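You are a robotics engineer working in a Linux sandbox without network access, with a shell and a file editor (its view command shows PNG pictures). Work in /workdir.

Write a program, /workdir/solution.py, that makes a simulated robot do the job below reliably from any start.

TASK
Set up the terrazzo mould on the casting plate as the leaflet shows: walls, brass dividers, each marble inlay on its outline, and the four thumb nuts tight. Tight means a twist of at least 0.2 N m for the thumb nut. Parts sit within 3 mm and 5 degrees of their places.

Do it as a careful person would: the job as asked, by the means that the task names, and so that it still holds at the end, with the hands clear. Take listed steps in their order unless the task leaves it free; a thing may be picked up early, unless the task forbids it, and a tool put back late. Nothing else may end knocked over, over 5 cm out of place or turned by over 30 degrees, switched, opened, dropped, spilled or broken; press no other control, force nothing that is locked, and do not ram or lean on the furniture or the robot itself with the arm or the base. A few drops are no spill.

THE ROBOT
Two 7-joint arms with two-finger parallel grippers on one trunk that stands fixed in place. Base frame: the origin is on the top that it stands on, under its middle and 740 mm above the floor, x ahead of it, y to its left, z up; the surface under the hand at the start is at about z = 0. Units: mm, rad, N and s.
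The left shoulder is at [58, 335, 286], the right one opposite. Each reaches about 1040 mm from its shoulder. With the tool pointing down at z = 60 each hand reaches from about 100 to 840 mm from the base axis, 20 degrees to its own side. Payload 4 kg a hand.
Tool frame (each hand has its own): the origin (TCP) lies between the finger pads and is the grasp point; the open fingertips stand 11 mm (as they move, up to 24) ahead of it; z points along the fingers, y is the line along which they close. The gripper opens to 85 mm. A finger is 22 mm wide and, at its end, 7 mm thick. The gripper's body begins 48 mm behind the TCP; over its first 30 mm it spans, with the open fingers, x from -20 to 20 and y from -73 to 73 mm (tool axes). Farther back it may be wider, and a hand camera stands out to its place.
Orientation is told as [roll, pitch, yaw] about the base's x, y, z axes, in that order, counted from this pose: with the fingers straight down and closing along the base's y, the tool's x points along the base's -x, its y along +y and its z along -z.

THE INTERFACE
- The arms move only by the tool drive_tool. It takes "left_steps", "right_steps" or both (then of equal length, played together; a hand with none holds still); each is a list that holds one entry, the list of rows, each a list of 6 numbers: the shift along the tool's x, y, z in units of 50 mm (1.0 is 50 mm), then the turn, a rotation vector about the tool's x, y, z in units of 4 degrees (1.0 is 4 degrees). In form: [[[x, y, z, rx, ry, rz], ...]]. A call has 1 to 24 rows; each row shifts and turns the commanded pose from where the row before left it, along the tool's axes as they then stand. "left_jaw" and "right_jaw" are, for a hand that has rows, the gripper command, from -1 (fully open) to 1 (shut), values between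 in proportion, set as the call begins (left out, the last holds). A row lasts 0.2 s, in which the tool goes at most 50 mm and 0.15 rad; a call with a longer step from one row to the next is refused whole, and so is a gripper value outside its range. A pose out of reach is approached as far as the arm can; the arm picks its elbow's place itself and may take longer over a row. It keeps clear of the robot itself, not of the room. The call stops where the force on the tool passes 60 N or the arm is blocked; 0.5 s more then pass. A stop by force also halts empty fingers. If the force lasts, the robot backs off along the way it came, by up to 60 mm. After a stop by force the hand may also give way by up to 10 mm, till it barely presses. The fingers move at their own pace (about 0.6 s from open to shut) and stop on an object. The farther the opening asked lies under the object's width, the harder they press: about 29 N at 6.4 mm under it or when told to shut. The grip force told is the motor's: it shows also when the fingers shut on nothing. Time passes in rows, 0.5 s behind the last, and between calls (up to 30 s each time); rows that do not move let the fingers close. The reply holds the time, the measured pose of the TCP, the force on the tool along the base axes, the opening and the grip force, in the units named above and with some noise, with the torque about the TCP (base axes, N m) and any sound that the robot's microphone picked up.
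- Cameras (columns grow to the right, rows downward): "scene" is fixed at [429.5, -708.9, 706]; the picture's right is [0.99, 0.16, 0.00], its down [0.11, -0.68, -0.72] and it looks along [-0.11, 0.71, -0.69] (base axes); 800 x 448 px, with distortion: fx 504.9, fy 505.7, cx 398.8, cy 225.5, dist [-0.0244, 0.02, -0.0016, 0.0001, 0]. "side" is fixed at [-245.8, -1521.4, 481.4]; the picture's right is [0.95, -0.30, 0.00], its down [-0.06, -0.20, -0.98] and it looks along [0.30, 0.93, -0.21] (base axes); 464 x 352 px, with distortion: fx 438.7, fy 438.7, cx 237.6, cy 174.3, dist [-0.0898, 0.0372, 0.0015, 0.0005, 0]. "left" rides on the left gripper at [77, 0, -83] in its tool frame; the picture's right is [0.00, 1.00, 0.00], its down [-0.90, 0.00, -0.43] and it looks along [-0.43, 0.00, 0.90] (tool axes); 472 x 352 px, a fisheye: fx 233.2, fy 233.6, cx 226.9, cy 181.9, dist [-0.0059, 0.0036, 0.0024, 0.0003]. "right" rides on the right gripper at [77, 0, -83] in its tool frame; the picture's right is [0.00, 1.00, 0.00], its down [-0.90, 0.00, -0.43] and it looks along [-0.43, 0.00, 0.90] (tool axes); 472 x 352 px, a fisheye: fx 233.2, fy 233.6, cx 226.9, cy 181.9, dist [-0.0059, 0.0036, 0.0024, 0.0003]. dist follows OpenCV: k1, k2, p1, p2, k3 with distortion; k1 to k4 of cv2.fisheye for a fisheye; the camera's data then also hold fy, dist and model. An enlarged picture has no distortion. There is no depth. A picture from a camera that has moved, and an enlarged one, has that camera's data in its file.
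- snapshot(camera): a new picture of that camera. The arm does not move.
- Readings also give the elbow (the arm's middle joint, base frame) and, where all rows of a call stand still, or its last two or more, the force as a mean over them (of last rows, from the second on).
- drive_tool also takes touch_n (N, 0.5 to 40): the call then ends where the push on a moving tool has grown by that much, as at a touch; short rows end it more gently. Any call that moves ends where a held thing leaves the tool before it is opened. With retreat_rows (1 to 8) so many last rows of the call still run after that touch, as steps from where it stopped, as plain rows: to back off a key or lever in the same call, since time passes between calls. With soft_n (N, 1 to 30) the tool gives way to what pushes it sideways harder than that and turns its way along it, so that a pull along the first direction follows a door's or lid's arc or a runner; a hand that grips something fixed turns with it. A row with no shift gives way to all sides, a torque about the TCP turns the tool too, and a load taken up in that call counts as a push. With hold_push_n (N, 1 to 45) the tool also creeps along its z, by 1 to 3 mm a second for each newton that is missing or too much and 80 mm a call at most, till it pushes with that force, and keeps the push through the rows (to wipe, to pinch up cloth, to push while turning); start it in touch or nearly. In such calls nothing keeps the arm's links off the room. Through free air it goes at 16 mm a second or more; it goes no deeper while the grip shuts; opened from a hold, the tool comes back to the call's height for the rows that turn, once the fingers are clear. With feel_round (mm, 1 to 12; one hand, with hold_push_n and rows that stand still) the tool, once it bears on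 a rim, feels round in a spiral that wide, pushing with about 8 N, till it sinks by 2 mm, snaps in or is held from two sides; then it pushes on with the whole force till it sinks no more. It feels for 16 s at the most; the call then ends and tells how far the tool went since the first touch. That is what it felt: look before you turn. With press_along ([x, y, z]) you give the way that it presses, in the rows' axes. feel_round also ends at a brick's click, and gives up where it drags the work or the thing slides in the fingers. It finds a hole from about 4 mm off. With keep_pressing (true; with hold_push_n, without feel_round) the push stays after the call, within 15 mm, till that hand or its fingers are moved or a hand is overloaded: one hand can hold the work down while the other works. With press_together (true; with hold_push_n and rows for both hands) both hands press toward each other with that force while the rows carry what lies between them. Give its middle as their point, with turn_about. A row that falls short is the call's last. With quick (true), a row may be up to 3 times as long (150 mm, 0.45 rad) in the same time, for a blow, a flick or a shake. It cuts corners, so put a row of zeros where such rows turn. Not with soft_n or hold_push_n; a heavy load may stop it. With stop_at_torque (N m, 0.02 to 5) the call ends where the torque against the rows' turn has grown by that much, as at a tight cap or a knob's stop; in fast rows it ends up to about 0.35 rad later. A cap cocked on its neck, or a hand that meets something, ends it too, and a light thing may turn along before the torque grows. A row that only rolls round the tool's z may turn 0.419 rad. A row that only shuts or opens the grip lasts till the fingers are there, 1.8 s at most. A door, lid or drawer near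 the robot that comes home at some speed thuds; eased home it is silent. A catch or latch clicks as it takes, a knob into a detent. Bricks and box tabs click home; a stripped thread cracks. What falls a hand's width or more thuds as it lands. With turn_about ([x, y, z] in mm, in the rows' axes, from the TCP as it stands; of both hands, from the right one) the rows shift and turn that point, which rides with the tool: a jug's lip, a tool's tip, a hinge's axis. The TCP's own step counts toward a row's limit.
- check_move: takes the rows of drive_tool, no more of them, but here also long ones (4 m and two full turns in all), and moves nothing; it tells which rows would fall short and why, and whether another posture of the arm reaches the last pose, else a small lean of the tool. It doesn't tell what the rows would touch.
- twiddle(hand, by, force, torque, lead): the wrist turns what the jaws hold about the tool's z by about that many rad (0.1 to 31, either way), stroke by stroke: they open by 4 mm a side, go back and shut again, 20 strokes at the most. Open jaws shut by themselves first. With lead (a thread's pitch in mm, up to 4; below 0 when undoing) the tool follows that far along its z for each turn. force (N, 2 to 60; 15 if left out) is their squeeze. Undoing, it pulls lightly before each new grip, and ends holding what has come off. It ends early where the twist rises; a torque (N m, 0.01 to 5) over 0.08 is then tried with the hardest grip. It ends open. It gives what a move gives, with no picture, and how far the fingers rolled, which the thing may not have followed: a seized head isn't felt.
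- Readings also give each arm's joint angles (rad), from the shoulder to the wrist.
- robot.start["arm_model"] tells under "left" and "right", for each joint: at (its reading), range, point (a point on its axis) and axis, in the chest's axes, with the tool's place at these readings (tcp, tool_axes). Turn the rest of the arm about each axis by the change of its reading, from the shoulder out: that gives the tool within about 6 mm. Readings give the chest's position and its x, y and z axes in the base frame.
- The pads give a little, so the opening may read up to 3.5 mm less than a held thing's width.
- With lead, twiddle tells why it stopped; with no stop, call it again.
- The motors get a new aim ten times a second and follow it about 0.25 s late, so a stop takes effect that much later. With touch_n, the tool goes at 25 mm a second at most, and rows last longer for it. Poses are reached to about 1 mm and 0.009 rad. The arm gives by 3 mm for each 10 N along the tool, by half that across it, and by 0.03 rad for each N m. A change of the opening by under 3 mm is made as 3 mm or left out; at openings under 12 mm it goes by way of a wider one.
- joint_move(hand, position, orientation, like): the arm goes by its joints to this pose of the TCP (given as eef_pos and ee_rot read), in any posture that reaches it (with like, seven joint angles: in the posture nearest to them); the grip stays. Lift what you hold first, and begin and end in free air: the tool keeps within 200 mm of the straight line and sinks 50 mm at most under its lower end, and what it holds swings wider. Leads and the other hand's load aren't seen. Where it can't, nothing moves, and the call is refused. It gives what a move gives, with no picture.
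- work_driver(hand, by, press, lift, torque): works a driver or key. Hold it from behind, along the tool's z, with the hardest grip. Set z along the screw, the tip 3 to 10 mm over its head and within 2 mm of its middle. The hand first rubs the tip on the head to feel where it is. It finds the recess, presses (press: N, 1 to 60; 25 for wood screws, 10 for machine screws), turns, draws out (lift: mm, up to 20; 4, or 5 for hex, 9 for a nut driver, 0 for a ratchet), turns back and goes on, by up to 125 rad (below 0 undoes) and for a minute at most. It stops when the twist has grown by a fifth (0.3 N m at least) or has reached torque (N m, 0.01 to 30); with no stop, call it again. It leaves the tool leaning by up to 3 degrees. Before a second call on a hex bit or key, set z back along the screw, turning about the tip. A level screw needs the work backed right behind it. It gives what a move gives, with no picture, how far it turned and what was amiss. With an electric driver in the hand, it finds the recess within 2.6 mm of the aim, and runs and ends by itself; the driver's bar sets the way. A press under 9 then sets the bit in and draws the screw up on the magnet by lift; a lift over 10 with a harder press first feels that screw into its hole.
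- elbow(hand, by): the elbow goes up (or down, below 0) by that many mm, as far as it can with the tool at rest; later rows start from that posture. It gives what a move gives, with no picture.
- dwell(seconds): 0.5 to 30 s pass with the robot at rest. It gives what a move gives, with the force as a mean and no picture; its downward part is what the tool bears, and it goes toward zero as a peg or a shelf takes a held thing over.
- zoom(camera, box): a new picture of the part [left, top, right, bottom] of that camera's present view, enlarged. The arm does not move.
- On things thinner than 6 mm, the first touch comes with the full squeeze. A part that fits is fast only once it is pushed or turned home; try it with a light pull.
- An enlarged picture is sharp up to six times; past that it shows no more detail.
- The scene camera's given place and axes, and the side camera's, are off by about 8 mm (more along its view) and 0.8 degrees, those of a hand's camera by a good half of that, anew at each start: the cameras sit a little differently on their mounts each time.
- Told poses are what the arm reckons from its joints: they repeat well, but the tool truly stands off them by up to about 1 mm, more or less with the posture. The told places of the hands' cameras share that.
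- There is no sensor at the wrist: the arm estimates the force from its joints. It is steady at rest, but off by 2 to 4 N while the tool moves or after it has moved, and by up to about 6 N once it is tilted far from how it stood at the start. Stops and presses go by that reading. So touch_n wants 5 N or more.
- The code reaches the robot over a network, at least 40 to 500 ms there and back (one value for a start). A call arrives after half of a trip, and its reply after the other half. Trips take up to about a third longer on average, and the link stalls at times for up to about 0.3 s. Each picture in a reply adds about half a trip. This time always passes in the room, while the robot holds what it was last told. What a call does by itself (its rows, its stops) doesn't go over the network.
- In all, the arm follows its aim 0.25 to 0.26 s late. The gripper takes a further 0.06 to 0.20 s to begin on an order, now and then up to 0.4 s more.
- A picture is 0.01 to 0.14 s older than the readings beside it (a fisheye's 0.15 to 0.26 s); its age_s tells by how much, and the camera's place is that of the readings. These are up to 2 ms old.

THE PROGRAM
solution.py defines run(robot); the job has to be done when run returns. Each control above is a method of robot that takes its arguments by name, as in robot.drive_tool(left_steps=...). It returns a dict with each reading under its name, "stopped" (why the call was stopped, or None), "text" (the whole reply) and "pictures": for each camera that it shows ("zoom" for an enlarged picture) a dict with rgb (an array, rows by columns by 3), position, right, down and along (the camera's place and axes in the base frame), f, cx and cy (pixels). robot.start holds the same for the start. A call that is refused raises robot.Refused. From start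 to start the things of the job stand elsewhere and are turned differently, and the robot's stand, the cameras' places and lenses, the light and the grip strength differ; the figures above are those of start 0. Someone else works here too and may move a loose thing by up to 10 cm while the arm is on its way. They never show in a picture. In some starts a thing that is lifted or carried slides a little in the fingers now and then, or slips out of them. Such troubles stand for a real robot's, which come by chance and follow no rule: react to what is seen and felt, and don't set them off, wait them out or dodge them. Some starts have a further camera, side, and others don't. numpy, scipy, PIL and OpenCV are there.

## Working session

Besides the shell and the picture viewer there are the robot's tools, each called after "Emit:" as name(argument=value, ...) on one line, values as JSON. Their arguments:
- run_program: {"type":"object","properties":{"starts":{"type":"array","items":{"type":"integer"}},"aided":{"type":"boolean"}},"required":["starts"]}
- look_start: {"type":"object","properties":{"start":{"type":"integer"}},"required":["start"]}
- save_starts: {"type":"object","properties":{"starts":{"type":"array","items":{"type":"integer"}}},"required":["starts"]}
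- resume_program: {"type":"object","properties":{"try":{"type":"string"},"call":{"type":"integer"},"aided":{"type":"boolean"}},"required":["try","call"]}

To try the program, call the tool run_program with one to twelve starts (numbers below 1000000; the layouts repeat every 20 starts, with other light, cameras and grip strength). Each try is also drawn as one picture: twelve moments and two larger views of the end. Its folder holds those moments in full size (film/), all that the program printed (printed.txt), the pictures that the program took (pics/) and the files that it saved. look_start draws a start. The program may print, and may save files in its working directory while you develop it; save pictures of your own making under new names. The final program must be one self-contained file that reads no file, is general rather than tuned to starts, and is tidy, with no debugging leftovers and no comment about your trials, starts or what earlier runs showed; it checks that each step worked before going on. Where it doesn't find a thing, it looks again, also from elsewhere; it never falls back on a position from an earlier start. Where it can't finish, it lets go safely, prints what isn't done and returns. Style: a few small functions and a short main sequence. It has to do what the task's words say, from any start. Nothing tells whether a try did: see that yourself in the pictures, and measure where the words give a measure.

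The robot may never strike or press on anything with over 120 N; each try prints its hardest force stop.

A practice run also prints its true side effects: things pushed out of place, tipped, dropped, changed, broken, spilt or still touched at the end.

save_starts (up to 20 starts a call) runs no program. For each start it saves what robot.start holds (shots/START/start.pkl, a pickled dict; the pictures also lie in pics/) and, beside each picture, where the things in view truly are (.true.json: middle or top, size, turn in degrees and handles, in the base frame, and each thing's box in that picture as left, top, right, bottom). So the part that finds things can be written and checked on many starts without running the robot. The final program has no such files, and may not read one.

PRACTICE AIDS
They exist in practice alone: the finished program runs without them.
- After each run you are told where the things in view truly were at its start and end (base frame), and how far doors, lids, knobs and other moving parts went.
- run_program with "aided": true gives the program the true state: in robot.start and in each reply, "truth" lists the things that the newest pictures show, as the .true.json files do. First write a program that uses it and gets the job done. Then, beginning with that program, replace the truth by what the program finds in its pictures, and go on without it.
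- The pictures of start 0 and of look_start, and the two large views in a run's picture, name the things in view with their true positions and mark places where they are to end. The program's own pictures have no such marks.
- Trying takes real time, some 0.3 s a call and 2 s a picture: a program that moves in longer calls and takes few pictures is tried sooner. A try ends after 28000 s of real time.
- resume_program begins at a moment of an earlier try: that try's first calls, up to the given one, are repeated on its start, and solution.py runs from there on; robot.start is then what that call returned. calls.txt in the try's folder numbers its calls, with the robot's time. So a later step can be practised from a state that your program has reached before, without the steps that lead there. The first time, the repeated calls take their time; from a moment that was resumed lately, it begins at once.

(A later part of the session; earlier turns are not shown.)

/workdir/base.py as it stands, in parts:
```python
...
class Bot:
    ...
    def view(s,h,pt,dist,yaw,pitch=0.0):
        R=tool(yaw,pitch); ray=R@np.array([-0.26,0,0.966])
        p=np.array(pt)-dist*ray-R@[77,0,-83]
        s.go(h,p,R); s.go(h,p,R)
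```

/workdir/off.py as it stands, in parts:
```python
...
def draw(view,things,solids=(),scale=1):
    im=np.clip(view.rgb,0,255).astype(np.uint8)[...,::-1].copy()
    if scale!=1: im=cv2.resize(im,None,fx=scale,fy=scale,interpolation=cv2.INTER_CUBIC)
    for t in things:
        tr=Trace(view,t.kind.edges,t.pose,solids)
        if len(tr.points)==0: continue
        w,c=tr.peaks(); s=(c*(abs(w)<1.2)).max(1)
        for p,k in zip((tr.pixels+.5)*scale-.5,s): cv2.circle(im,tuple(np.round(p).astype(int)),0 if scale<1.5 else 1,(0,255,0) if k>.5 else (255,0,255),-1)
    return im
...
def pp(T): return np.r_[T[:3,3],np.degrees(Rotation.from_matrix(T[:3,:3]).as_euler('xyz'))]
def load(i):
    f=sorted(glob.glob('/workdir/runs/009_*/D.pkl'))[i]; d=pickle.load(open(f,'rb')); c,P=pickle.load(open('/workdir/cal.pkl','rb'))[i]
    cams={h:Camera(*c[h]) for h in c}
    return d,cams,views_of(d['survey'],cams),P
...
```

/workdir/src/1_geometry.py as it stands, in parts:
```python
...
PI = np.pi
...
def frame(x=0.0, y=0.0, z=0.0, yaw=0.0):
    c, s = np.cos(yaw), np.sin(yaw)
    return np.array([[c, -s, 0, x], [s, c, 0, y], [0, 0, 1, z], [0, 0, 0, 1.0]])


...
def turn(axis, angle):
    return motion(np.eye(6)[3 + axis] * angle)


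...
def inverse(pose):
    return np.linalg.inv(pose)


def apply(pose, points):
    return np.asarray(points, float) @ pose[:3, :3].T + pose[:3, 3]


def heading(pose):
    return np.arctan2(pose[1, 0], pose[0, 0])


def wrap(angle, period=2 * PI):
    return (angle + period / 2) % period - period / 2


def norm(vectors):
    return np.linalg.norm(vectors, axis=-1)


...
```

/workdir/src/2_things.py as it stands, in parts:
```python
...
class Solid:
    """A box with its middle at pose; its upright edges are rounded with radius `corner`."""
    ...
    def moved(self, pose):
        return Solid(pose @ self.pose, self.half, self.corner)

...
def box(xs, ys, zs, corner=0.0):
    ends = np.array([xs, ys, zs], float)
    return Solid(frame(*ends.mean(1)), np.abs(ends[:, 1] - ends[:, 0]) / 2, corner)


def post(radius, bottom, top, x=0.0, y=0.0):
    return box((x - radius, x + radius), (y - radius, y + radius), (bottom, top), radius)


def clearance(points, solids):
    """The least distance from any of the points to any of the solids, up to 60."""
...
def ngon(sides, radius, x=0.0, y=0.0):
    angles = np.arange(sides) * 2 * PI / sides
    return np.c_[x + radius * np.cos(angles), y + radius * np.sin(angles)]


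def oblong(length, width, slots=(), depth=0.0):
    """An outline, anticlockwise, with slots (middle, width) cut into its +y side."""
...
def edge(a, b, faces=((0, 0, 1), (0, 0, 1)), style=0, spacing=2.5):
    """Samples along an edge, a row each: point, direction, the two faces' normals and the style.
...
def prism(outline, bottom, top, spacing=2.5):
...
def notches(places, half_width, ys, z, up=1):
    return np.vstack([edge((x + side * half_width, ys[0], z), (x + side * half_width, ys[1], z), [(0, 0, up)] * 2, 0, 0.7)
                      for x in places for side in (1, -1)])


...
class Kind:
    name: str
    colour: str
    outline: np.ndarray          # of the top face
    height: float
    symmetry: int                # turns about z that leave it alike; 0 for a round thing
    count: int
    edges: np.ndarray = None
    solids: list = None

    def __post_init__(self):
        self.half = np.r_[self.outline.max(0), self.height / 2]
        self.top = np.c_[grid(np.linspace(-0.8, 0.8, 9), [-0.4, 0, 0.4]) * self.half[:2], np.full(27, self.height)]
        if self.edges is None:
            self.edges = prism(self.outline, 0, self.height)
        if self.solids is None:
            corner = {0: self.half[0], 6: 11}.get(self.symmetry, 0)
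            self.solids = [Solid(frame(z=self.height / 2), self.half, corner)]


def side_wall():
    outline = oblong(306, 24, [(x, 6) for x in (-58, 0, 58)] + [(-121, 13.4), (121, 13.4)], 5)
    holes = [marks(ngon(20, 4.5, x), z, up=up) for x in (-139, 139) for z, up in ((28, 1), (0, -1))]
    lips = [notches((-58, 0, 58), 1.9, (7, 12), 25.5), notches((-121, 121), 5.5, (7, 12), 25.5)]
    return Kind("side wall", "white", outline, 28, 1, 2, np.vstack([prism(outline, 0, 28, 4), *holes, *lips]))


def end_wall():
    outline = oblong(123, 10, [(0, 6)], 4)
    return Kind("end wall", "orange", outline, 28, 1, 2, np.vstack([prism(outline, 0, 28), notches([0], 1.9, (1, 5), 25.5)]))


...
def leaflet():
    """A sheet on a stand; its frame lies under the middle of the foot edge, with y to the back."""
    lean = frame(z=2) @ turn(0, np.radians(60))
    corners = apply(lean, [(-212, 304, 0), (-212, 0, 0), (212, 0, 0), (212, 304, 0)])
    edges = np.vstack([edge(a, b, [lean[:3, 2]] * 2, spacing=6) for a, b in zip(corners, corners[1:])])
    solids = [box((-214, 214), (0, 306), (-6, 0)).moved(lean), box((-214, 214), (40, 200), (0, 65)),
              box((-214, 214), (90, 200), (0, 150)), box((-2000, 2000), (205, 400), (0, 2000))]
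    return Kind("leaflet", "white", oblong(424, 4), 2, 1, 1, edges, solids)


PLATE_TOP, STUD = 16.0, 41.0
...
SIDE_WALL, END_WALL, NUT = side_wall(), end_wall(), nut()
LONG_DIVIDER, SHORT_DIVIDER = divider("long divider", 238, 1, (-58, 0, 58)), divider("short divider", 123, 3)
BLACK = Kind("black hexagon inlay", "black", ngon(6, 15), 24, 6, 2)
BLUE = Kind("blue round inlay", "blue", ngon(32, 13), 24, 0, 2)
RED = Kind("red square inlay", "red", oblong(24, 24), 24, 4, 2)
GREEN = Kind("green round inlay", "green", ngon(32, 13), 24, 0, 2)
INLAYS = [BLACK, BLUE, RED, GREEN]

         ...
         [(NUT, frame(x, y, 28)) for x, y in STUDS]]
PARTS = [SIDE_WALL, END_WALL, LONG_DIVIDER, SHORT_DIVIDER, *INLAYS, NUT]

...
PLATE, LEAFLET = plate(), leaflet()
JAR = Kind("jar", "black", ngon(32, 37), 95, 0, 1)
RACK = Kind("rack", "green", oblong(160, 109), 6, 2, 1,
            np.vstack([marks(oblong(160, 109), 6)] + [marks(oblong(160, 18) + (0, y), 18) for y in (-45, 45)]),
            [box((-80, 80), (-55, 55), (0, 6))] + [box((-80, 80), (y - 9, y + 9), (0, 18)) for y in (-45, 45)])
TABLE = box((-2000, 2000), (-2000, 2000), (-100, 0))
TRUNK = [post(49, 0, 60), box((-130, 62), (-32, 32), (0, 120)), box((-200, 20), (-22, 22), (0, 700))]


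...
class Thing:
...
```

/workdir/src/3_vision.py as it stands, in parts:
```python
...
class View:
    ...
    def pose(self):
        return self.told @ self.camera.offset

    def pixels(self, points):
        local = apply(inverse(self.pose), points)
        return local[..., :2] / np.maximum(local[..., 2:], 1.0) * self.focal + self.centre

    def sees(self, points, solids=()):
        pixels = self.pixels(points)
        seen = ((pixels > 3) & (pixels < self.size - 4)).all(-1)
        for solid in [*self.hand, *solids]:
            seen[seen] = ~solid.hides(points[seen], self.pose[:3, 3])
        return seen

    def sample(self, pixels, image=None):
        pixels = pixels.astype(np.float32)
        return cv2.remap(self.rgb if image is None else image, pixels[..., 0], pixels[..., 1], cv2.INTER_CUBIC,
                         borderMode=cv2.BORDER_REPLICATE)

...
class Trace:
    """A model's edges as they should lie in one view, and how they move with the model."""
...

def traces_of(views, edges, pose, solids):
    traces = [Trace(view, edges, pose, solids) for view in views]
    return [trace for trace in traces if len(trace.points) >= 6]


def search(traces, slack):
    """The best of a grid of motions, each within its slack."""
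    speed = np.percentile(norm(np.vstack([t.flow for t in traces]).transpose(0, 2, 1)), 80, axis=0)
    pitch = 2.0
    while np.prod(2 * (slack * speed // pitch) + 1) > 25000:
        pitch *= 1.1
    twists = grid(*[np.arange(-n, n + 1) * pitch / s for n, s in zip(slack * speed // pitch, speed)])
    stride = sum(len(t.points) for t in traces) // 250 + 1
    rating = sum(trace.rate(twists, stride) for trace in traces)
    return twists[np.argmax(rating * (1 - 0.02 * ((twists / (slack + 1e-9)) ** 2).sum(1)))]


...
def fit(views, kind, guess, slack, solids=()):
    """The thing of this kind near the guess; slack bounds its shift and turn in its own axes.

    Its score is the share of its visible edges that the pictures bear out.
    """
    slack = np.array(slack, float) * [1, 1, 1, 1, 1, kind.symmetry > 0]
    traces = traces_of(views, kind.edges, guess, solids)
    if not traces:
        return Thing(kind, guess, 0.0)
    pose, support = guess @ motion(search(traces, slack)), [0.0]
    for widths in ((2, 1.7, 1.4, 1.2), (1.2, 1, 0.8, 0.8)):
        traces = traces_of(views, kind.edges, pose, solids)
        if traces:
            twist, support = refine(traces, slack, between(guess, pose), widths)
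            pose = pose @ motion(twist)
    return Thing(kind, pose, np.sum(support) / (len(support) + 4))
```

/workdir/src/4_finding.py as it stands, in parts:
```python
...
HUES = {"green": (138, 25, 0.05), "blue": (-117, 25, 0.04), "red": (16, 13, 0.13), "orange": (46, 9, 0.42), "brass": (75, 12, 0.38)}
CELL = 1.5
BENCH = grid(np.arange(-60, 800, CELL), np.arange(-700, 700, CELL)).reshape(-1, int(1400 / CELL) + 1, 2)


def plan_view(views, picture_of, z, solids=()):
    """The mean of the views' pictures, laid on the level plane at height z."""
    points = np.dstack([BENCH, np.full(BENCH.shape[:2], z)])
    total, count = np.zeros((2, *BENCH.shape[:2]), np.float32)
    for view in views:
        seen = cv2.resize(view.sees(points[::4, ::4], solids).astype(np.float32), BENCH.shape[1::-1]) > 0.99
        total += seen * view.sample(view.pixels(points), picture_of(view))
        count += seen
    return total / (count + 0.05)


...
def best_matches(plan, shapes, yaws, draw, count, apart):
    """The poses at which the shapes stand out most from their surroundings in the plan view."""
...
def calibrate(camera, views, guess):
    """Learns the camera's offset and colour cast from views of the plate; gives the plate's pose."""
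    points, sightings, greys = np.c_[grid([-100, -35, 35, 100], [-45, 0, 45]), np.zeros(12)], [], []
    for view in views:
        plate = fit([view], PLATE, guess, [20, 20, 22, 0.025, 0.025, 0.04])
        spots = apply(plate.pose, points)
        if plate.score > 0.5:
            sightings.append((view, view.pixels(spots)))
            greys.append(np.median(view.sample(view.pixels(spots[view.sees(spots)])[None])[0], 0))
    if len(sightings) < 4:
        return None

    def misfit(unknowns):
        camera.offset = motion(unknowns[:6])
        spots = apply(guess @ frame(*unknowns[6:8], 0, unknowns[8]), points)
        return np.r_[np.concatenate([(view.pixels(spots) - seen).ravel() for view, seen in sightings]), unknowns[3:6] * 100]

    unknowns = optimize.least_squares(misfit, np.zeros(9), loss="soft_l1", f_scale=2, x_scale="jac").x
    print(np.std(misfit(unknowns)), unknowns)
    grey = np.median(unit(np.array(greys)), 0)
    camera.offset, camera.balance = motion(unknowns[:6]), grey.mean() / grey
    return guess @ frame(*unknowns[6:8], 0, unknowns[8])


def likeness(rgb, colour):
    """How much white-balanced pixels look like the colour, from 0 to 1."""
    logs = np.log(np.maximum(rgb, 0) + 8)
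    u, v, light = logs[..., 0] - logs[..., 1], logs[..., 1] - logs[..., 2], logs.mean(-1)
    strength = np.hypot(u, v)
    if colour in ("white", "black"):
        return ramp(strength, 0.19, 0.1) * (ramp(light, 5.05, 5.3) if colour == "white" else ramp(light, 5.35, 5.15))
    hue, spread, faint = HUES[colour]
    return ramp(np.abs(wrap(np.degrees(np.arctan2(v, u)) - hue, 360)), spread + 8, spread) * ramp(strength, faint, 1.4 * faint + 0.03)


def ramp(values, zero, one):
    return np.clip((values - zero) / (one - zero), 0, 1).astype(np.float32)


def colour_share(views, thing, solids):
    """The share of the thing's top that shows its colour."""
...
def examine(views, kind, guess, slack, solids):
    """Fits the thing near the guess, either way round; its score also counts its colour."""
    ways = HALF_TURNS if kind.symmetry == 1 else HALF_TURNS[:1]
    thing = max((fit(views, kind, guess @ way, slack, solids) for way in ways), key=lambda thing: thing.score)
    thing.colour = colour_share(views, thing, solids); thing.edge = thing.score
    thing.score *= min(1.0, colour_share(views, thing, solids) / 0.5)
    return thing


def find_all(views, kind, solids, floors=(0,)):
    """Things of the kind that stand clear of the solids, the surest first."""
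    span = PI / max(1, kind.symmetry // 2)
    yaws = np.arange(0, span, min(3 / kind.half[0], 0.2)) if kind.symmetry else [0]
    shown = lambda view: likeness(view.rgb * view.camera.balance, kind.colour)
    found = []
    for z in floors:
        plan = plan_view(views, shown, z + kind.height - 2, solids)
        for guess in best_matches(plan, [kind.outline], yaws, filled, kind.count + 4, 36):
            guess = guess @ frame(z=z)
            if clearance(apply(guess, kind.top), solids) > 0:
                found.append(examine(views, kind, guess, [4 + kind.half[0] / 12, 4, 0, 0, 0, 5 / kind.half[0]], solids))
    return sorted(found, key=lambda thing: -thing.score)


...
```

```bash
cd /workdir && python - <<'E'
s=open('src/2_things.py').read()
s=s.replace('''    solids: list = None

''','''    solids: list = None
    core: tuple = ()             # solids that hide some of its own edges

''')
s=s.replace('''np.vstack([prism(outline, 0, 28, 4), *holes, *lips]))''','''np.vstack([prism(outline, 0, 28, 4), *holes, *lips]),
                core=[box((-130, 130), (-10, 6.5), (1, 27.5))])''')
s=s.replace('''notches([0], 1.9, (1, 5), 25.5)]))''','''notches([0], 1.9, (1, 5), 25.5)]),
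                core=[box((-30, 30), (-3, 0.5), (1, 27.5))])''')
s=s.replace('''    solids = [box((-214, 214), (0, 306), (-6, 0)).moved(lean), box((-214, 214), (40, 200), (0, 65)),
              box((-214, 214), (90, 200), (0, 150)), box((-2000, 2000), (205, 400), (0, 2000))]
''','''    solids = [box((-214, 214), (0, 306), (-8, 0)).moved(lean), box((-214, 214), (0, 200), (0, 4)),
              box((-214, 214), (40, 152), (0, 65)), box((-214, 214), (90, 152), (0, 150))]
''')
s=s.replace('''TABLE = box(''','''BACK = Kind("wall of the room", "white", oblong(1200, 2), 0, 1, 1, edge((-650, 0, 0), (600, 0, 0), spacing=6),
            [box((-1500, 1500), (0, 200), (0, 1500))])
TABLE = box(''')
s=s.replace('''            self.solids = [Solid(frame(z=self.height / 2), self.half, corner)]
''','''            self.solids = [Solid(frame(z=self.height / 2), self.half, corner)]

    @property
    def turns(self):
        """The turns about z that leave it alike."""
        count = self.symmetry or 24
        return [frame(yaw=2 * PI * k / count) for k in range(count)]

    @property
    def skin(self):
        return self.solids[0].skin(6)
''')
open('src/2_things.py','w').write(s)
s=open('src/3_vision.py').read()
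s=s.replace('''def traces_of(views, edges, pose, solids):
    traces = [Trace(view, edges, pose, solids) for view in views]''','''def traces_of(views, kind, pose, solids):
    solids = [*solids, *(solid.moved(pose) for solid in kind.core)]
    traces = [Trace(view, kind.edges, pose, solids) for view in views]''').replace('traces_of(views, kind.edges,','traces_of(views, kind,')
open('src/3_vision.py','w').write(s)
s=open('src/4_finding.py').read()
a=s.index('def find_all')
s=s[:a]+'''def stands_clear(thing, solids):
    return clearance(apply(thing.pose, np.vstack([thing.kind.top, (0, 0, 2)])), solids) > 0


def find(views, kind, count, solids):
    """Up to so many upright things of the kind that stand clear of the solids and of each other."""
    yaws = np.arange(0, PI / max(1, kind.symmetry // 2), min(3 / kind.half[0], 0.2)) if kind.symmetry else [0]
    slack, found, sure = [4 + kind.half[0] / 10, 6, 0, 0, 0, 7 / kind.half[0]], [], []
    for floor in (0, RACK.height) if kind in DIVIDERS else (0,):
        plan = plan_view(views, lambda view: likeness(view.rgb * view.camera.balance, kind.colour), floor + kind.height - 2, solids)
        guesses = [guess @ frame(z=floor) for guess in best_matches(plan, [kind.outline], yaws, filled, count + 5, 36)]
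        found += [examine(views, kind, guess, slack, solids) for guess in guesses if stands_clear(Thing(kind, guess), solids)]
    for thing in sorted(found, key=lambda thing: -thing.score):
        if thing.score > (SURE if kind in PARTS else 0.25) and stands_clear(thing, [*solids, *solids_of(sure)]):
            sure.append(thing)
    return sure[:count]


def find_furniture(views, plate, solids):
    """The leaflet and the room's wall, which stand behind the plate, the rack and the jar."""
    guesses = [plate @ frame(x, y, -PLATE_TOP) for x in (-150, -50, 50, 150) for y in (130, 160, 190, 220)]
    leaflet = max((fit(views, LEAFLET, guess, [55, 17, 0, 0, 0, 0.1]) for guess in guesses), key=lambda thing: thing.score)
    things = [leaflet, fit(views, BACK, plate @ frame(0, 380, -PLATE_TOP), [0, 40, 0, 0, 0, 0.01], leaflet.solids)]
    for kind in (RACK, JAR):
        things += find(views, kind, 1, [*solids, *solids_of(things)])
    return things
'''
s=s.replace("    thing.colour = colour_share(views, thing, solids); thing.edge = thing.score\n","").replace("    print(np.std(misfit(unknowns)), unknowns)\n","")
s=s.replace("CELL = 1.5\n","SURE = 0.5                       # the score from which a fit is believed\nCELL = 1.5                       # mm to a pixel of a plan view\n")
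open('src/4_finding.py','w').write(s)
s=open('src/2_things.py').read()
s=s.replace("INLAYS = [BLACK, BLUE, RED, GREEN]","DIVIDERS, INLAYS = [LONG_DIVIDER, SHORT_DIVIDER], [BLACK, BLUE, RED, GREEN]").replace("PARTS = [SIDE_WALL, END_WALL, LONG_DIVIDER, SHORT_DIVIDER, *INLAYS, NUT]","PARTS = [SIDE_WALL, END_WALL, *DIVIDERS, *INLAYS, NUT]")
s+='''

def solids_of(things):
    return [solid for thing in things for solid in thing.solids]
'''
open('src/2_things.py','w').write(s)
s=open('off.py').read()
s=s.replace('''        tr=Trace(view,t.kind.edges,t.pose,solids)
        if len(tr.points)==0: continue
''','''        tr=traces_of([view],t.kind,t.pose,solids)
        if not tr: continue
        tr=tr[0]
''')
open('off.py','w').write(s)
E
cat > t4.py <<'E'
from off import *
FEET=[post(50,0,330,60,y) for y in (330,-330)]
for i in map(int,sys.argv[1:]):
    d,cams,V,P=load(i); t0=time.time()
    solids=TRUNK+FEET+Thing(PLATE,P).solids; allt=find_furniture(V,P,solids)
    print([(t.kind.name,pp(inverse(P)@t.pose)[[0,1,5]].round().tolist(),round(float(t.score),2)) for t in allt])
    for k in PARTS:
        F=find(V,k,k.count,solids+solids_of(allt)); o=''
        for t in F:
            tr=[x for x in d['truth'] if x['name'] in k.name]; e=t.pose[:2,3].round()
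            if tr:
                x=min(tr,key=lambda x:norm(x['centre'][:2]-t.pose[:2,3])); e=np.r_[t.pose[:2,3]-x['centre'][:2],t.pose[2,3]-x['foot_top_z'][0],wrap(np.degrees(heading(t.pose))-x['yaw'],360/max(1,k.symmetry))*(k.symmetry>0)].round().astype(int)
            o+=' %.2f %s'%(t.score,e)
        print('  ',k.name[:9],'MISSING' if len(F)<k.count else '',o)
        allt+=F
    print(time.time()-t0)
    cv2.imwrite('v/a.png',mosaic([draw(v,allt,solids) for v in V],4,1800))
E
python t4.py 0 1 2 > v/o1.txt & python t4.py 3 4 5 > v/o2.txt; wait; cat v/o1.txt v/o2.txt
```

```text
<string>:433: RuntimeWarning: invalid value encountered in divide
<string>:401: RuntimeWarning: invalid value encountered in cast
Traceback (most recent call last):
  File "/workdir/t4.py", line 5, in <module>
    solids=TRUNK+FEET+Thing(PLATE,P).solids; allt=find_furniture(V,P,solids)
                                                  ~~~~~~~~~~~~~~^^^^^^^^^^^^
  File "<string>", line 607, in find_furniture
  File "<string>", line 461, in fit
  File "<string>", line 435, in search
  File "<string>", line 435, in <genexpr>
  File "<string>", line 403, in rate
IndexError: index -2147483648 is out of bounds for axis 1 with size 472
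<string>:433: RuntimeWarning: invalid value encountered in divide
<string>:401: RuntimeWarning: invalid value encountered in cast
Traceback (most recent call last):
  File "/workdir/t4.py", line 5, in <module>
    solids=TRUNK+FEET+Thing(PLATE,P).solids; allt=find_furniture(V,P,solids)
                                                  ~~~~~~~~~~~~~~^^^^^^^^^^^^
  File "<string>", line 607, in find_furniture
  File "<string>", line 461, in fit
  File "<string>", line 435, in search
  File "<string>", line 435, in <genexpr>
  File "<string>", line 403, in rate
IndexError: index -2147483648 is out of bounds for axis 1 with size 472
```

```bash
cd /workdir && sed -i 's/80, axis=0)$/80, axis=0) + 1e-6/' src/3_vision.py && (python t4.py 0 1 2 > v/o1.txt & python t4.py 3 4 5 > v/o2.txt; wait; cat v/o1.txt v/o2.txt)
```

```text
[('leaflet', [101.0, 167.0, 3.0], 0.73), ('wall of the room', [-0.0, 390.0, -0.0], 0.83), ('rack', [289.0, 0.0, -180.0], 0.63), ('jar', [-523.0, 277.0, 90.0], 0.42)]
   side wall   0.91 [1 2 0 0] 0.81 [0 2 0 0]
   end wall   0.69 [0 1 0 0] 0.52 [  -2    0    0 -176]
   long divi   0.80 [-1  2  0  0]
   short div   0.93 [-1  2  0  0] 0.92 [-1  2  0  0] 0.87 [-1  2  0  0]
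   black hex   0.85 [1 2 0 0] 0.75 [0 2 0 2]
   blue roun   0.79 [1 3 0 0] 0.70 [-1  2  0  0]
   red squar   0.88 [-1  2  0  3] 0.71 [-1  2  0 -1]
   green rou   0.82 [-2  1  0  0] 0.75 [-1  2  0  0]
   thumb nut   0.69 [727. 282.] 0.69 [403. 368.] 0.67 [592. 241.] 0.67 [594. 189.]
39.51762056350708
[('leaflet', [18.0, 173.0, -2.0], 0.71), ('wall of the room', [-0.0, 388.0, 0.0], 0.8), ('rack', [290.0, 1.0, 180.0], 0.6), ('jar', [-527.0, 274.0, 90.0], 0.48)]
   side wall   0.89 [0 1 0 0] 0.86 [0 2 0 0]
   end wall   0.83 [-1  2  0  1] 0.77 [0 0 0 0]
   long divi   0.89 [0 0 0 0]
   short div   0.94 [0 0 0 0] 0.91 [0 0 0 0] 0.90 [-1  0  0  0]
   black hex   0.86 [0 1 0 1] 0.73 [ 1  0  0 -2]
   blue roun   0.86 [0 0 0 0] 0.76 [2 0 0 0]
   red squar   0.84 [0 1 0 1] 0.83 [0 0 0 1]
   green rou   0.76 [-1  0  0  0] 0.71 [1 1 0 0]
   thumb nut   0.83 [338. 220.] 0.83 [426. 161.] 0.80 [468. 211.] 0.79 [298. 333.]
35.00117635726929
[('leaflet', [1.0, 174.0, -0.0], 0.81), ('wall of the room', [0.0, 388.0, -0.0], 0.7), ('rack', [289.0, -3.0, 180.0], 0.51), ('jar', [-522.0, 280.0, 90.0], 0.47)]
   side wall   0.89 [-1  0  0  0] 0.84 [-1  0  0  0]
   end wall   0.84 [-1  1  0  0] 0.84 [-1  0  0  0]
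   long divi MISSING 
   short div   0.92 [ 0 -1  0  0] 0.92 [-1 -1  0  0] 0.92 [ 0 -1  0  0]
   black hex   0.84 [-1 -1  0  0] 0.82 [-1 -1  0  1]
   blue roun   0.76 [-1  1  0  0] 0.63 [ 0 -2  0  0]
   red squar   0.76 [ 0 -3  0 -1] 0.73 [ 0 -1  0  2]
   green rou   0.63 [-1  0  0  0] 0.63 [ 0 -3  0  0]
   thumb nut MISSING  0.73 [366. 188.] 0.73 [306. 187.]
32.91474652290344
[('leaflet', [49.0, 175.0, -0.0], 0.79), ('wall of the room', [-0.0, 385.0, 0.0], 0.87), ('rack', [289.0, -0.0, 180.0], 0.59), ('jar', [-517.0, 273.0, 90.0], 0.4)]
   side wall   0.85 [-2 -1  0  0] 0.83 [-2  0  0  0]
   end wall MISSING  0.74 [-2 -1  0  0]
   long divi   0.77 [-1  0  0  0]
   short div   0.91 [0 0 0 0] 0.90 [0 0 0 0] 0.90 [-1  0  0  0]
   black hex   0.82 [-1  0  0  0] 0.80 [-1  0  0  0]
   blue roun   0.76 [0 1 0 0] 0.63 [-1  0  0  0]
   red squar   0.66 [-2 -2  0  0] 0.64 [-2 -1  0  0]
   green rou   0.77 [-1  1  0  0] 0.66 [0 0 0 0]
   thumb nut   0.81 [286. 204.] 0.77 [698. 134.] 0.74 [349. 196.] 0.66 [452.  32.]
41.06273913383484
[('leaflet', [3.0, 174.0, -1.0], 0.72), ('wall of the room', [0.0, 387.0, 0.0], 0.87), ('rack', [290.0, -1.0, -180.0], 0.57), ('jar', [-524.0, 271.0, 90.0], 0.49)]
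   side wall   0.88 [-2  0  0 -1] 0.80 [-1 -1  0  0]
   end wall   0.85 [-1 -1  0  1] 0.82 [-1 -1  0  0]
   long divi   0.79 [ 0 -1  0  0]
   short div   0.92 [ 1 -2  0  0] 0.91 [ 1 -2  0  0] 0.90 [ 1 -2  0  0]
   black hex   0.74 [ 0 -2  0 -3] 0.62 [0 0 0 1]
   blue roun   0.61 [-1  1  0  0] 0.59 [ 0 -1  0  0]
   red squar   0.69 [ 1 -1  0 -1] 0.65 [-1 -2  0 -5]
   green rou   0.71 [ 0 -2  0  0] 0.67 [ 1 -1  0  0]
   thumb nut MISSING  0.66 [345. 179.] 0.66 [410.  69.] 0.61 [-28. 233.]
36.309277296066284
[('leaflet', [25.0, 173.0, 0.0], 0.62), ('wall of the room', [-0.0, 388.0, 0.0], 0.84), ('rack', [290.0, -2.0, -180.0], 0.54), ('jar', [-523.0, 273.0, 90.0], 0.43)]
   side wall   0.85 [ 0 -1  0  1] 0.73 [ 0 -2  0  0]
   end wall   0.90 [-1 -1  0  0] 0.88 [ 0 -1  0  0]
   long divi   0.62 [2 1 0 0]
   short div   0.90 [2 1 0 0] 0.90 [2 1 0 0] 0.86 [2 0 0 0]
   black hex MISSING  0.74 [ 3  0  0 -2]
   blue roun   0.77 [ 3 -1  0  0] 0.63 [ 1 -1  0  0]
   red squar   0.72 [2 1 0 1] 0.66 [3 0 0 1]
   green rou   0.76 [2 0 0 0] 0.55 [3 0 0 0]
   thumb nut   0.81 [553. 326.] 0.80 [460. 448.] 0.80 [664. 416.] 0.68 [503.  80.]
33.19335699081421
```

```bash
cd /workdir && cat > t5.py <<'E'
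from off import *
ims=[]
for i in map(int,sys.argv[1:]):
    d,cams,V,P=load(i)
    im=np.dstack([plan_view(V,lambda v:v.rgb[...,c].copy(),12,TRUNK+[post(50,0,330,60,y) for y in (330,-330)]) for c in (2,1,0)]).clip(0,255).astype(np.uint8).copy()
    for t in d['truth']:
        cv2.circle(im,(int((t['centre'][1]+700)/CELL),int((t['centre'][0]+60)/CELL)),2,(255,0,255),-1)
    ims.append(im[::-1,::-1])
cv2.imwrite('v/a.png',mosaic(ims,2,1800))
E
python t5.py 2 3 4 5
```

```text
(no output)
```

View /workdir/v/a.png

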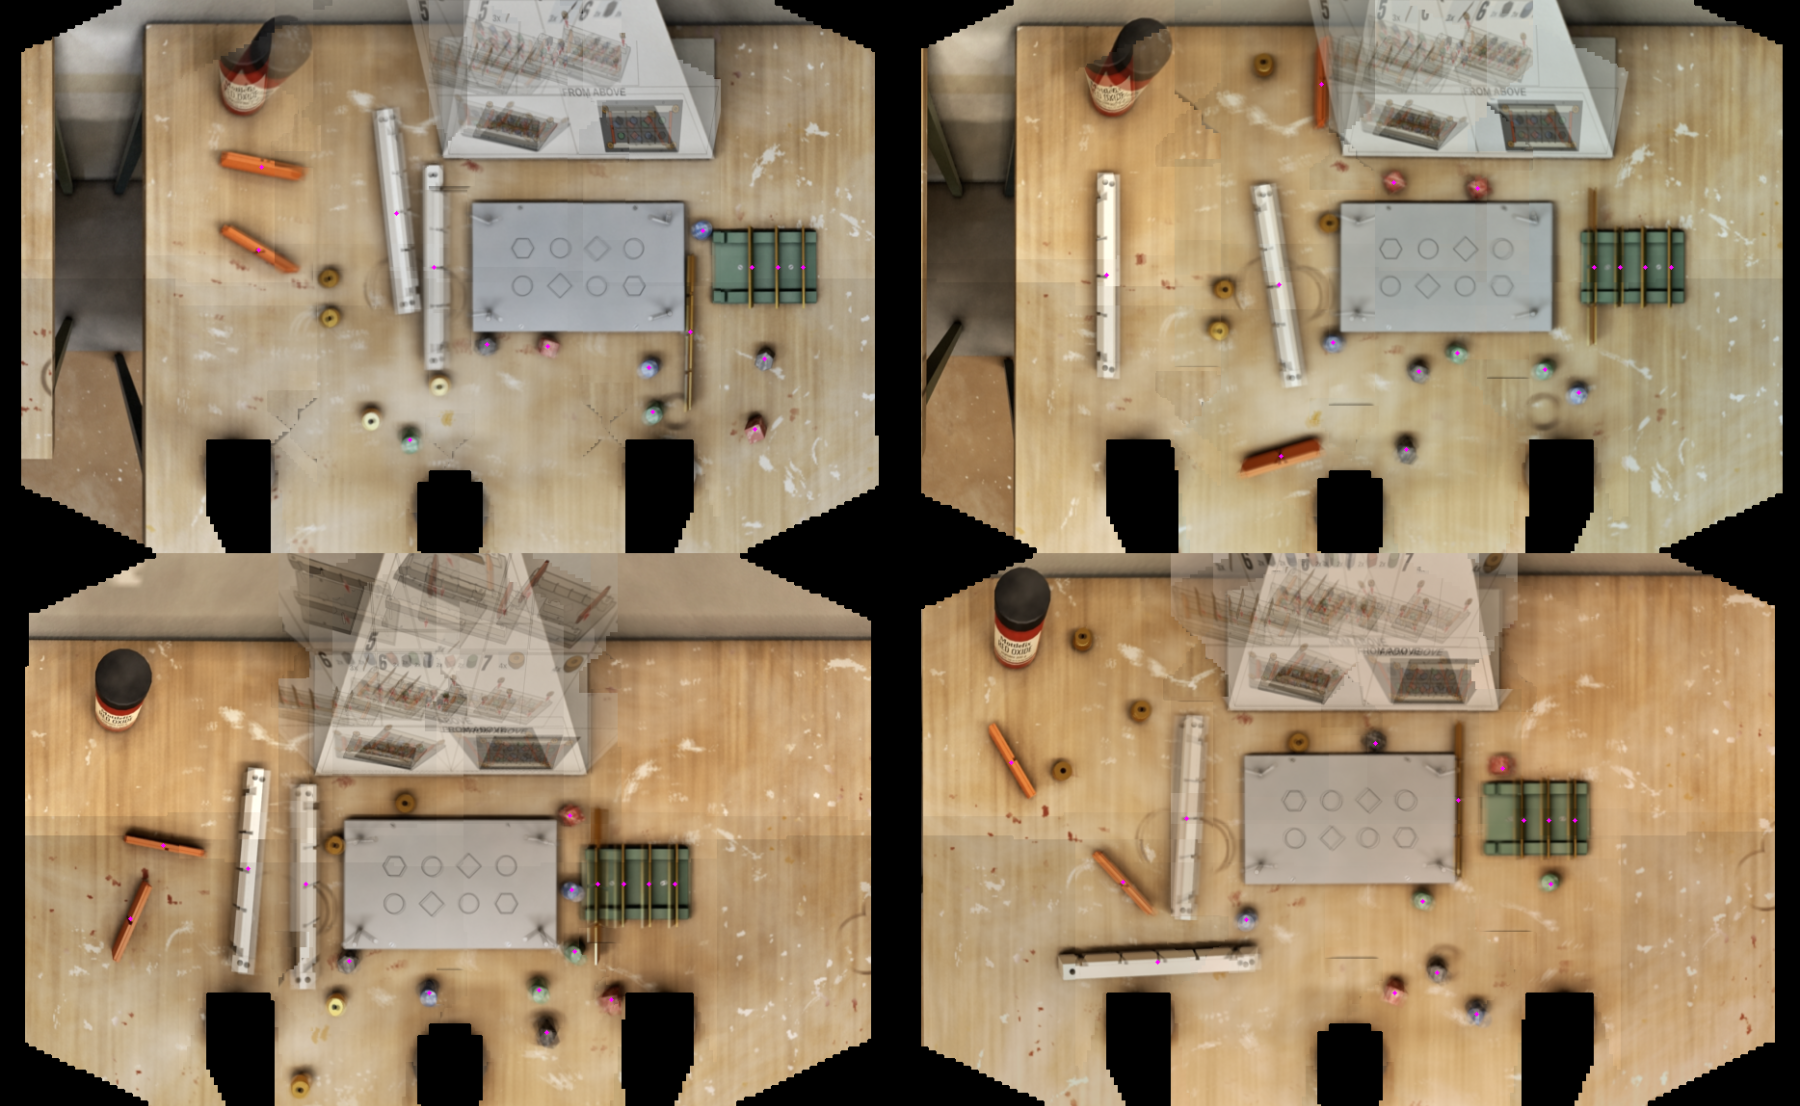

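```bash
cd /workdir && cat > t3.py <<'E'
from off import *
def st(v,pts):
    c=v.sample(v.pixels(pts)[None])[0]*v.camera.balance; L=np.log(c.clip(0)+8); u,w,l=L[:,0]-L[:,1],L[:,1]-L[:,2],L.mean(1)
    return np.median(np.c_[np.degrees(np.arctan2(w,u)),np.hypot(u,w),l],0).round(2)
ims=[]
for i,xy in ((2,(207,17)),(2,(152,118)),(4,(92,172)),(2,(366,188)),(4,(-28,233))):
    d,cams,V,P=load(i)
    t=fit(V,NUT,frame(*xy),[12,12,0,0,0,0]); print(i,t.pose[:2,3],t.score)
    for v in V:
        p=apply(t.pose,np.c_[ngon(12,9),np.full(12,20)])
        if v.sees(p).all(): print('   ',st(v,p),st(v,apply(t.pose,np.c_[ngon(12,45),np.full(12,0)]))); c=v.pixels(t.pose[:3,3]+[0,0,12]); ims.append(cv2.resize(cv2.getRectSubPix(v.rgb,(60,60),tuple(c)).clip(0,255).astype(np.uint8)[...,::-1],(180,180)))
d,cams,V,P=load(2); t=[t for t in d['truth'] if t['name']=='long divider'][0]; print(t)
t=fit(V,LONG_DIVIDER,frame(*t['centre'][:2],0,np.radians(t['yaw'])),[5,5,0,0,0,.02]); print(t.score,colour_share(V,t,[]))
for v in V:
    p=apply(t.pose,LONG_DIVIDER.top); p=p[v.sees(p)]
    if len(p): print('  ',len(p),st(v,p)); c=v.pixels(p.mean(0)); ims.append(cv2.getRectSubPix(v.rgb,(180,180),tuple(c)).clip(0,255).astype(np.uint8)[...,::-1])
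a=mosaic(ims,10)
b=mosaic([cv2.resize(cv2.imread(f'shots/{k}/pics/000_{c}.png'),None,fx=s,fy=s) for k,c,s in ((15,'scene',1),(0,'side',1.3))],2)
cv2.imwrite('v/a.png',mosaic([a,b],1))
E
python t3.py
```

```text
2 [201.624  15.939] 0.67577976
    [85.07  0.14  5.45] [58.99  0.16  5.24]
    [81.64  0.33  5.39] [59.68  0.15  5.28]
    [47.17  0.04  5.43] [57.93  0.15  5.23]
    [76.43  0.47  5.25] [58.11  0.16  5.27]
2 [149.088 122.075] 0.6957082
    [87.15  0.25  5.42] [59.83  0.19  5.2 ]
    [85.28  0.07  5.51] [59.95  0.19  5.22]
    [82.97  0.26  5.35] [59.8   0.19  5.2 ]
4 [ 98.741 177.725] 0.5589315
    [97.65  0.26  5.42] [64.71  0.19  5.17]
    [80.06  0.42  5.27] [63.22  0.19  5.16]
2 [366.414 187.962] 0.7279594
    [69.29  0.88  4.66] [59.32  0.28  5.21]
    [68.53  0.88  4.24] [59.82  0.27  5.06]
4 [-28.498 233.002] 0.4214246
    [77.65  0.68  5.03] [66.61  0.15  5.26]
    [53.77  0.19  4.63] [52.14  0.12  4.69]
    [71.58  0.67  4.86] [65.06  0.15  5.25]
{'name': 'long divider', 'centre': [284.0, -374.0, 12.0], 'size': [238.0, 3.0, 24.0], 'yaw': -2.0, 'tilt': 0, 'foot_top_z': [0.0, 24.0]}
0.81991184 0.4984511779903462
   9 [68.42  0.72  4.64]
   24 [75.23  0.44  5.13]
   3 [66.32  0.64  4.62]
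   27 [70.43  0.22  5.1 ]
```

View /workdir/v/a.png

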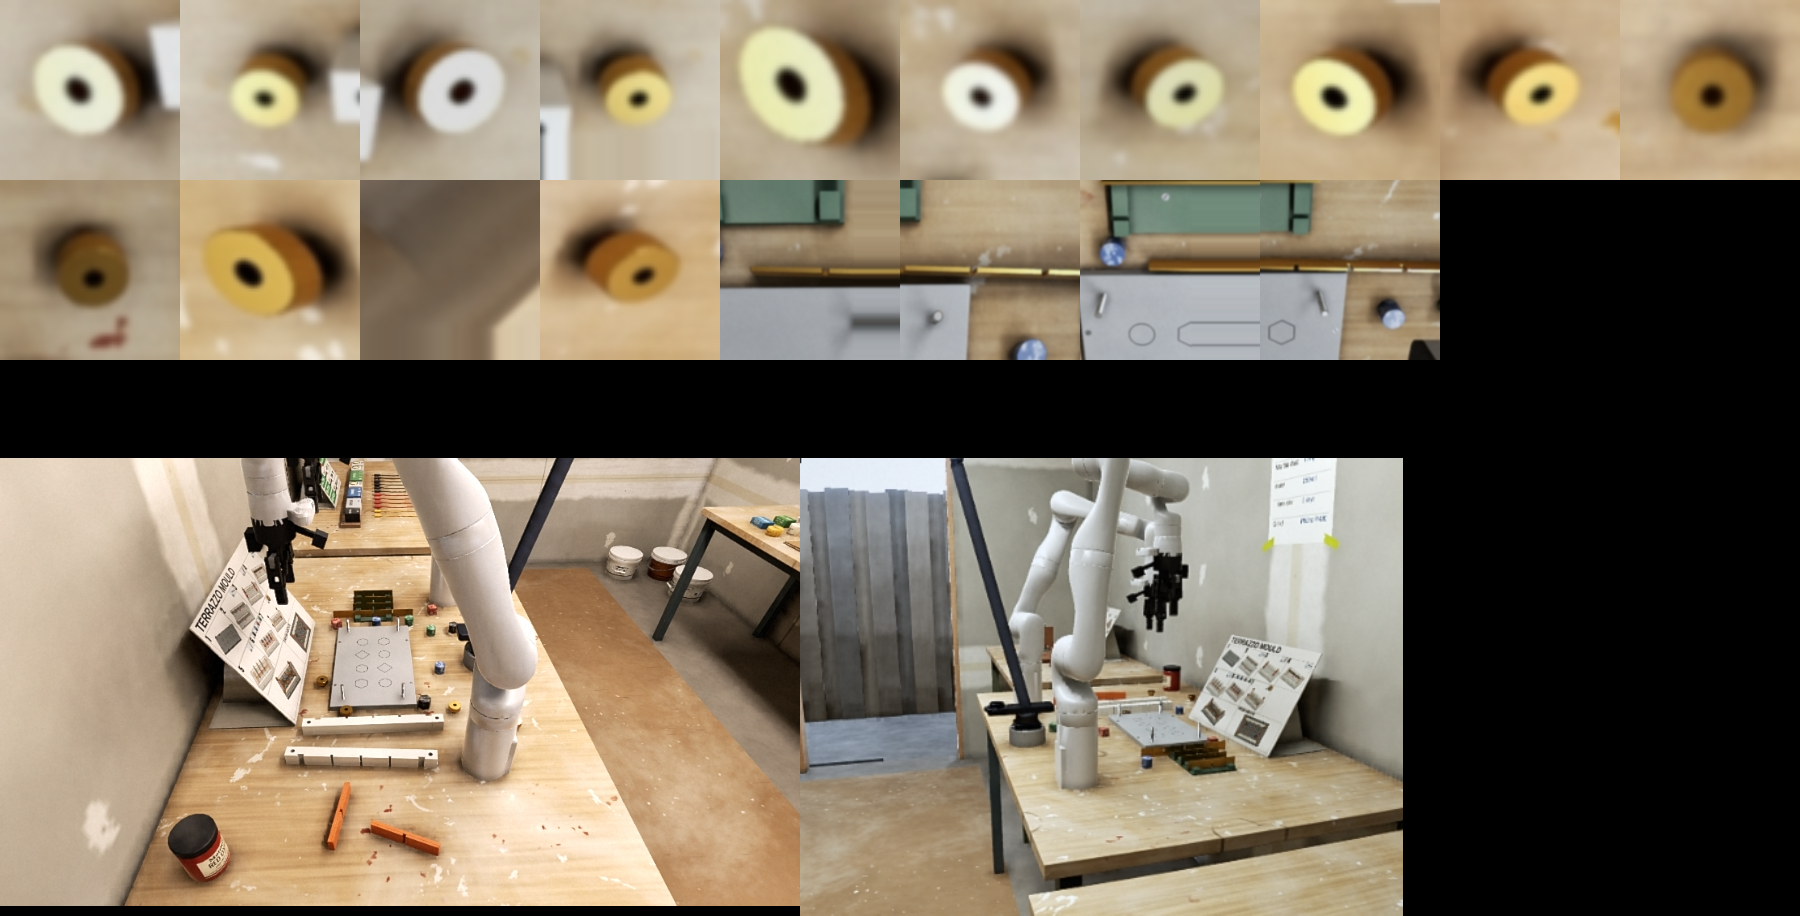

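```bash
cd /workdir && python - <<'E'
s=open('src/4_finding.py').read()
s=s.replace("np.arange(-60, 800, CELL)","np.arange(-120, 800, CELL)")
s=s.replace('''def plan_view(views, picture_of, z, solids=()):
    """The mean of the views' pictures, laid on the level plane at height z."""''','''def plan_view(views, picture_of, z, solids=(), backdrop=()):
    """The mean of the views' pictures, laid on the level plane at height z.

    It leaves out what the solids hide and what is seen against the backdrop's solids.
    """''')
s=s.replace('''        seen = cv2.resize(view.sees(points[::4, ::4], solids).astype(np.float32), BENCH.shape[1::-1]) > 0.99
''','''        few, eye = points[1::3, 1::3], view.pose[:3, 3]
        seen = view.sees(few, solids) & view.sees(eye + (few - eye) * eye[2] / (eye[2] - z), backdrop)
        seen = cv2.resize(seen.astype(np.float32), BENCH.shape[1::-1]) > 0.5
''')
s=s.replace('''    return ramp(np.abs(wrap(np.degrees(np.arctan2(v, u)) - hue, 360)), spread + 8, spread) * ramp(strength, faint, 1.4 * faint + 0.03)
''','''    off = np.abs(wrap(np.degrees(np.arctan2(v, u)) - hue, 360))
    glare = 0.8 * ramp(light, 5.28, 5.4) * (colour == "brass")
    return np.maximum(ramp(off, spread + 8, spread) * ramp(strength, faint, 1.4 * faint + 0.03), glare)
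''')
s=s.replace('''def stands_clear(thing, solids):
    return clearance(apply(thing.pose, np.vstack([thing.kind.top, (0, 0, 2)])), solids) > 0
''','''def room_round(thing, solids):
    return clearance(apply(thing.pose, np.vstack([thing.kind.top, (0, 0, 2)])), solids)
''')
s=s.replace('''        plan = plan_view(views, lambda view: likeness(view.rgb * view.camera.balance, kind.colour), floor + kind.height - 2, solids)
''','''        plan = plan_view(views, lambda view: likeness(view.rgb * view.camera.balance, kind.colour), floor + kind.height - 2,
                         solids, solids if kind in INLAYS else ())
''')
s=s.replace("if stands_clear(Thing(kind, guess), solids)]","if room_round(Thing(kind, guess), solids) > -2.5]").replace("stands_clear(thing, [*solids, *solids_of(sure)]):","room_round(thing, [*solids, *solids_of(sure)]) > -0.5:")
s=s.replace("count + 5, 36)","count + 7, 36)")
open('src/4_finding.py','w').write(s)
s=open('src/2_things.py').read()
s=s.replace("box((-200, 20), (-22, 22), (0, 700))]","\n         box((-22, 22), (-22, 22), (0, 900)).moved(frame(z=100) @ turn(1, -0.24))]").replace("(0, 120)), \n","(0, 120)),\n")
open('src/2_things.py','w').write(s)
E
sed -i "s/+60)\/CELL/+120)\/CELL/" t5.py; (python t4.py 0 1 2 > v/o1.txt & python t4.py 3 4 5 > v/o2.txt; wait; cat v/o1.txt v/o2.txt | grep -E "MISS|^[0-9]|nut|black")
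```

```text
   black hex   0.85 [1 2 0 0] 0.75 [0 2 0 2]
   thumb nut   0.69 [403. 368.] 0.69 [727. 282.] 0.68 [592. 241.] 0.67 [594. 189.]
44.54120683670044
   black hex   0.86 [0 1 0 1] 0.73 [ 1  0  0 -2]
   thumb nut   0.83 [338. 220.] 0.83 [426. 161.] 0.80 [468. 211.] 0.79 [298. 333.]
42.84642744064331
   black hex   0.84 [-1 -1  0  0] 0.82 [-1 -1  0  1]
   thumb nut   0.74 [366. 188.] 0.72 [306. 187.] 0.70 [149. 122.] 0.67 [202.  16.]
55.851277112960815
   end wall MISSING  0.74 [-2 -1  0  0]
   black hex   0.82 [-1  0  0  0] 0.80 [-1  0  0  0]
   thumb nut   0.81 [286. 204.] 0.77 [698. 134.] 0.74 [349. 196.] 0.66 [452.  32.]
45.392584562301636
   black hex   0.74 [ 0 -2  0 -3] 0.62 [0 0 0 1]
   thumb nut MISSING  0.66 [345. 179.] 0.66 [410.  69.] 0.61 [-28. 233.]
44.00384545326233
   black hex   0.74 [ 3  0  0 -2] 0.64 [2 1 0 1]
   thumb nut   0.81 [553. 326.] 0.80 [460. 448.] 0.80 [664. 416.] 0.68 [503.  80.]
57.542696952819824
```

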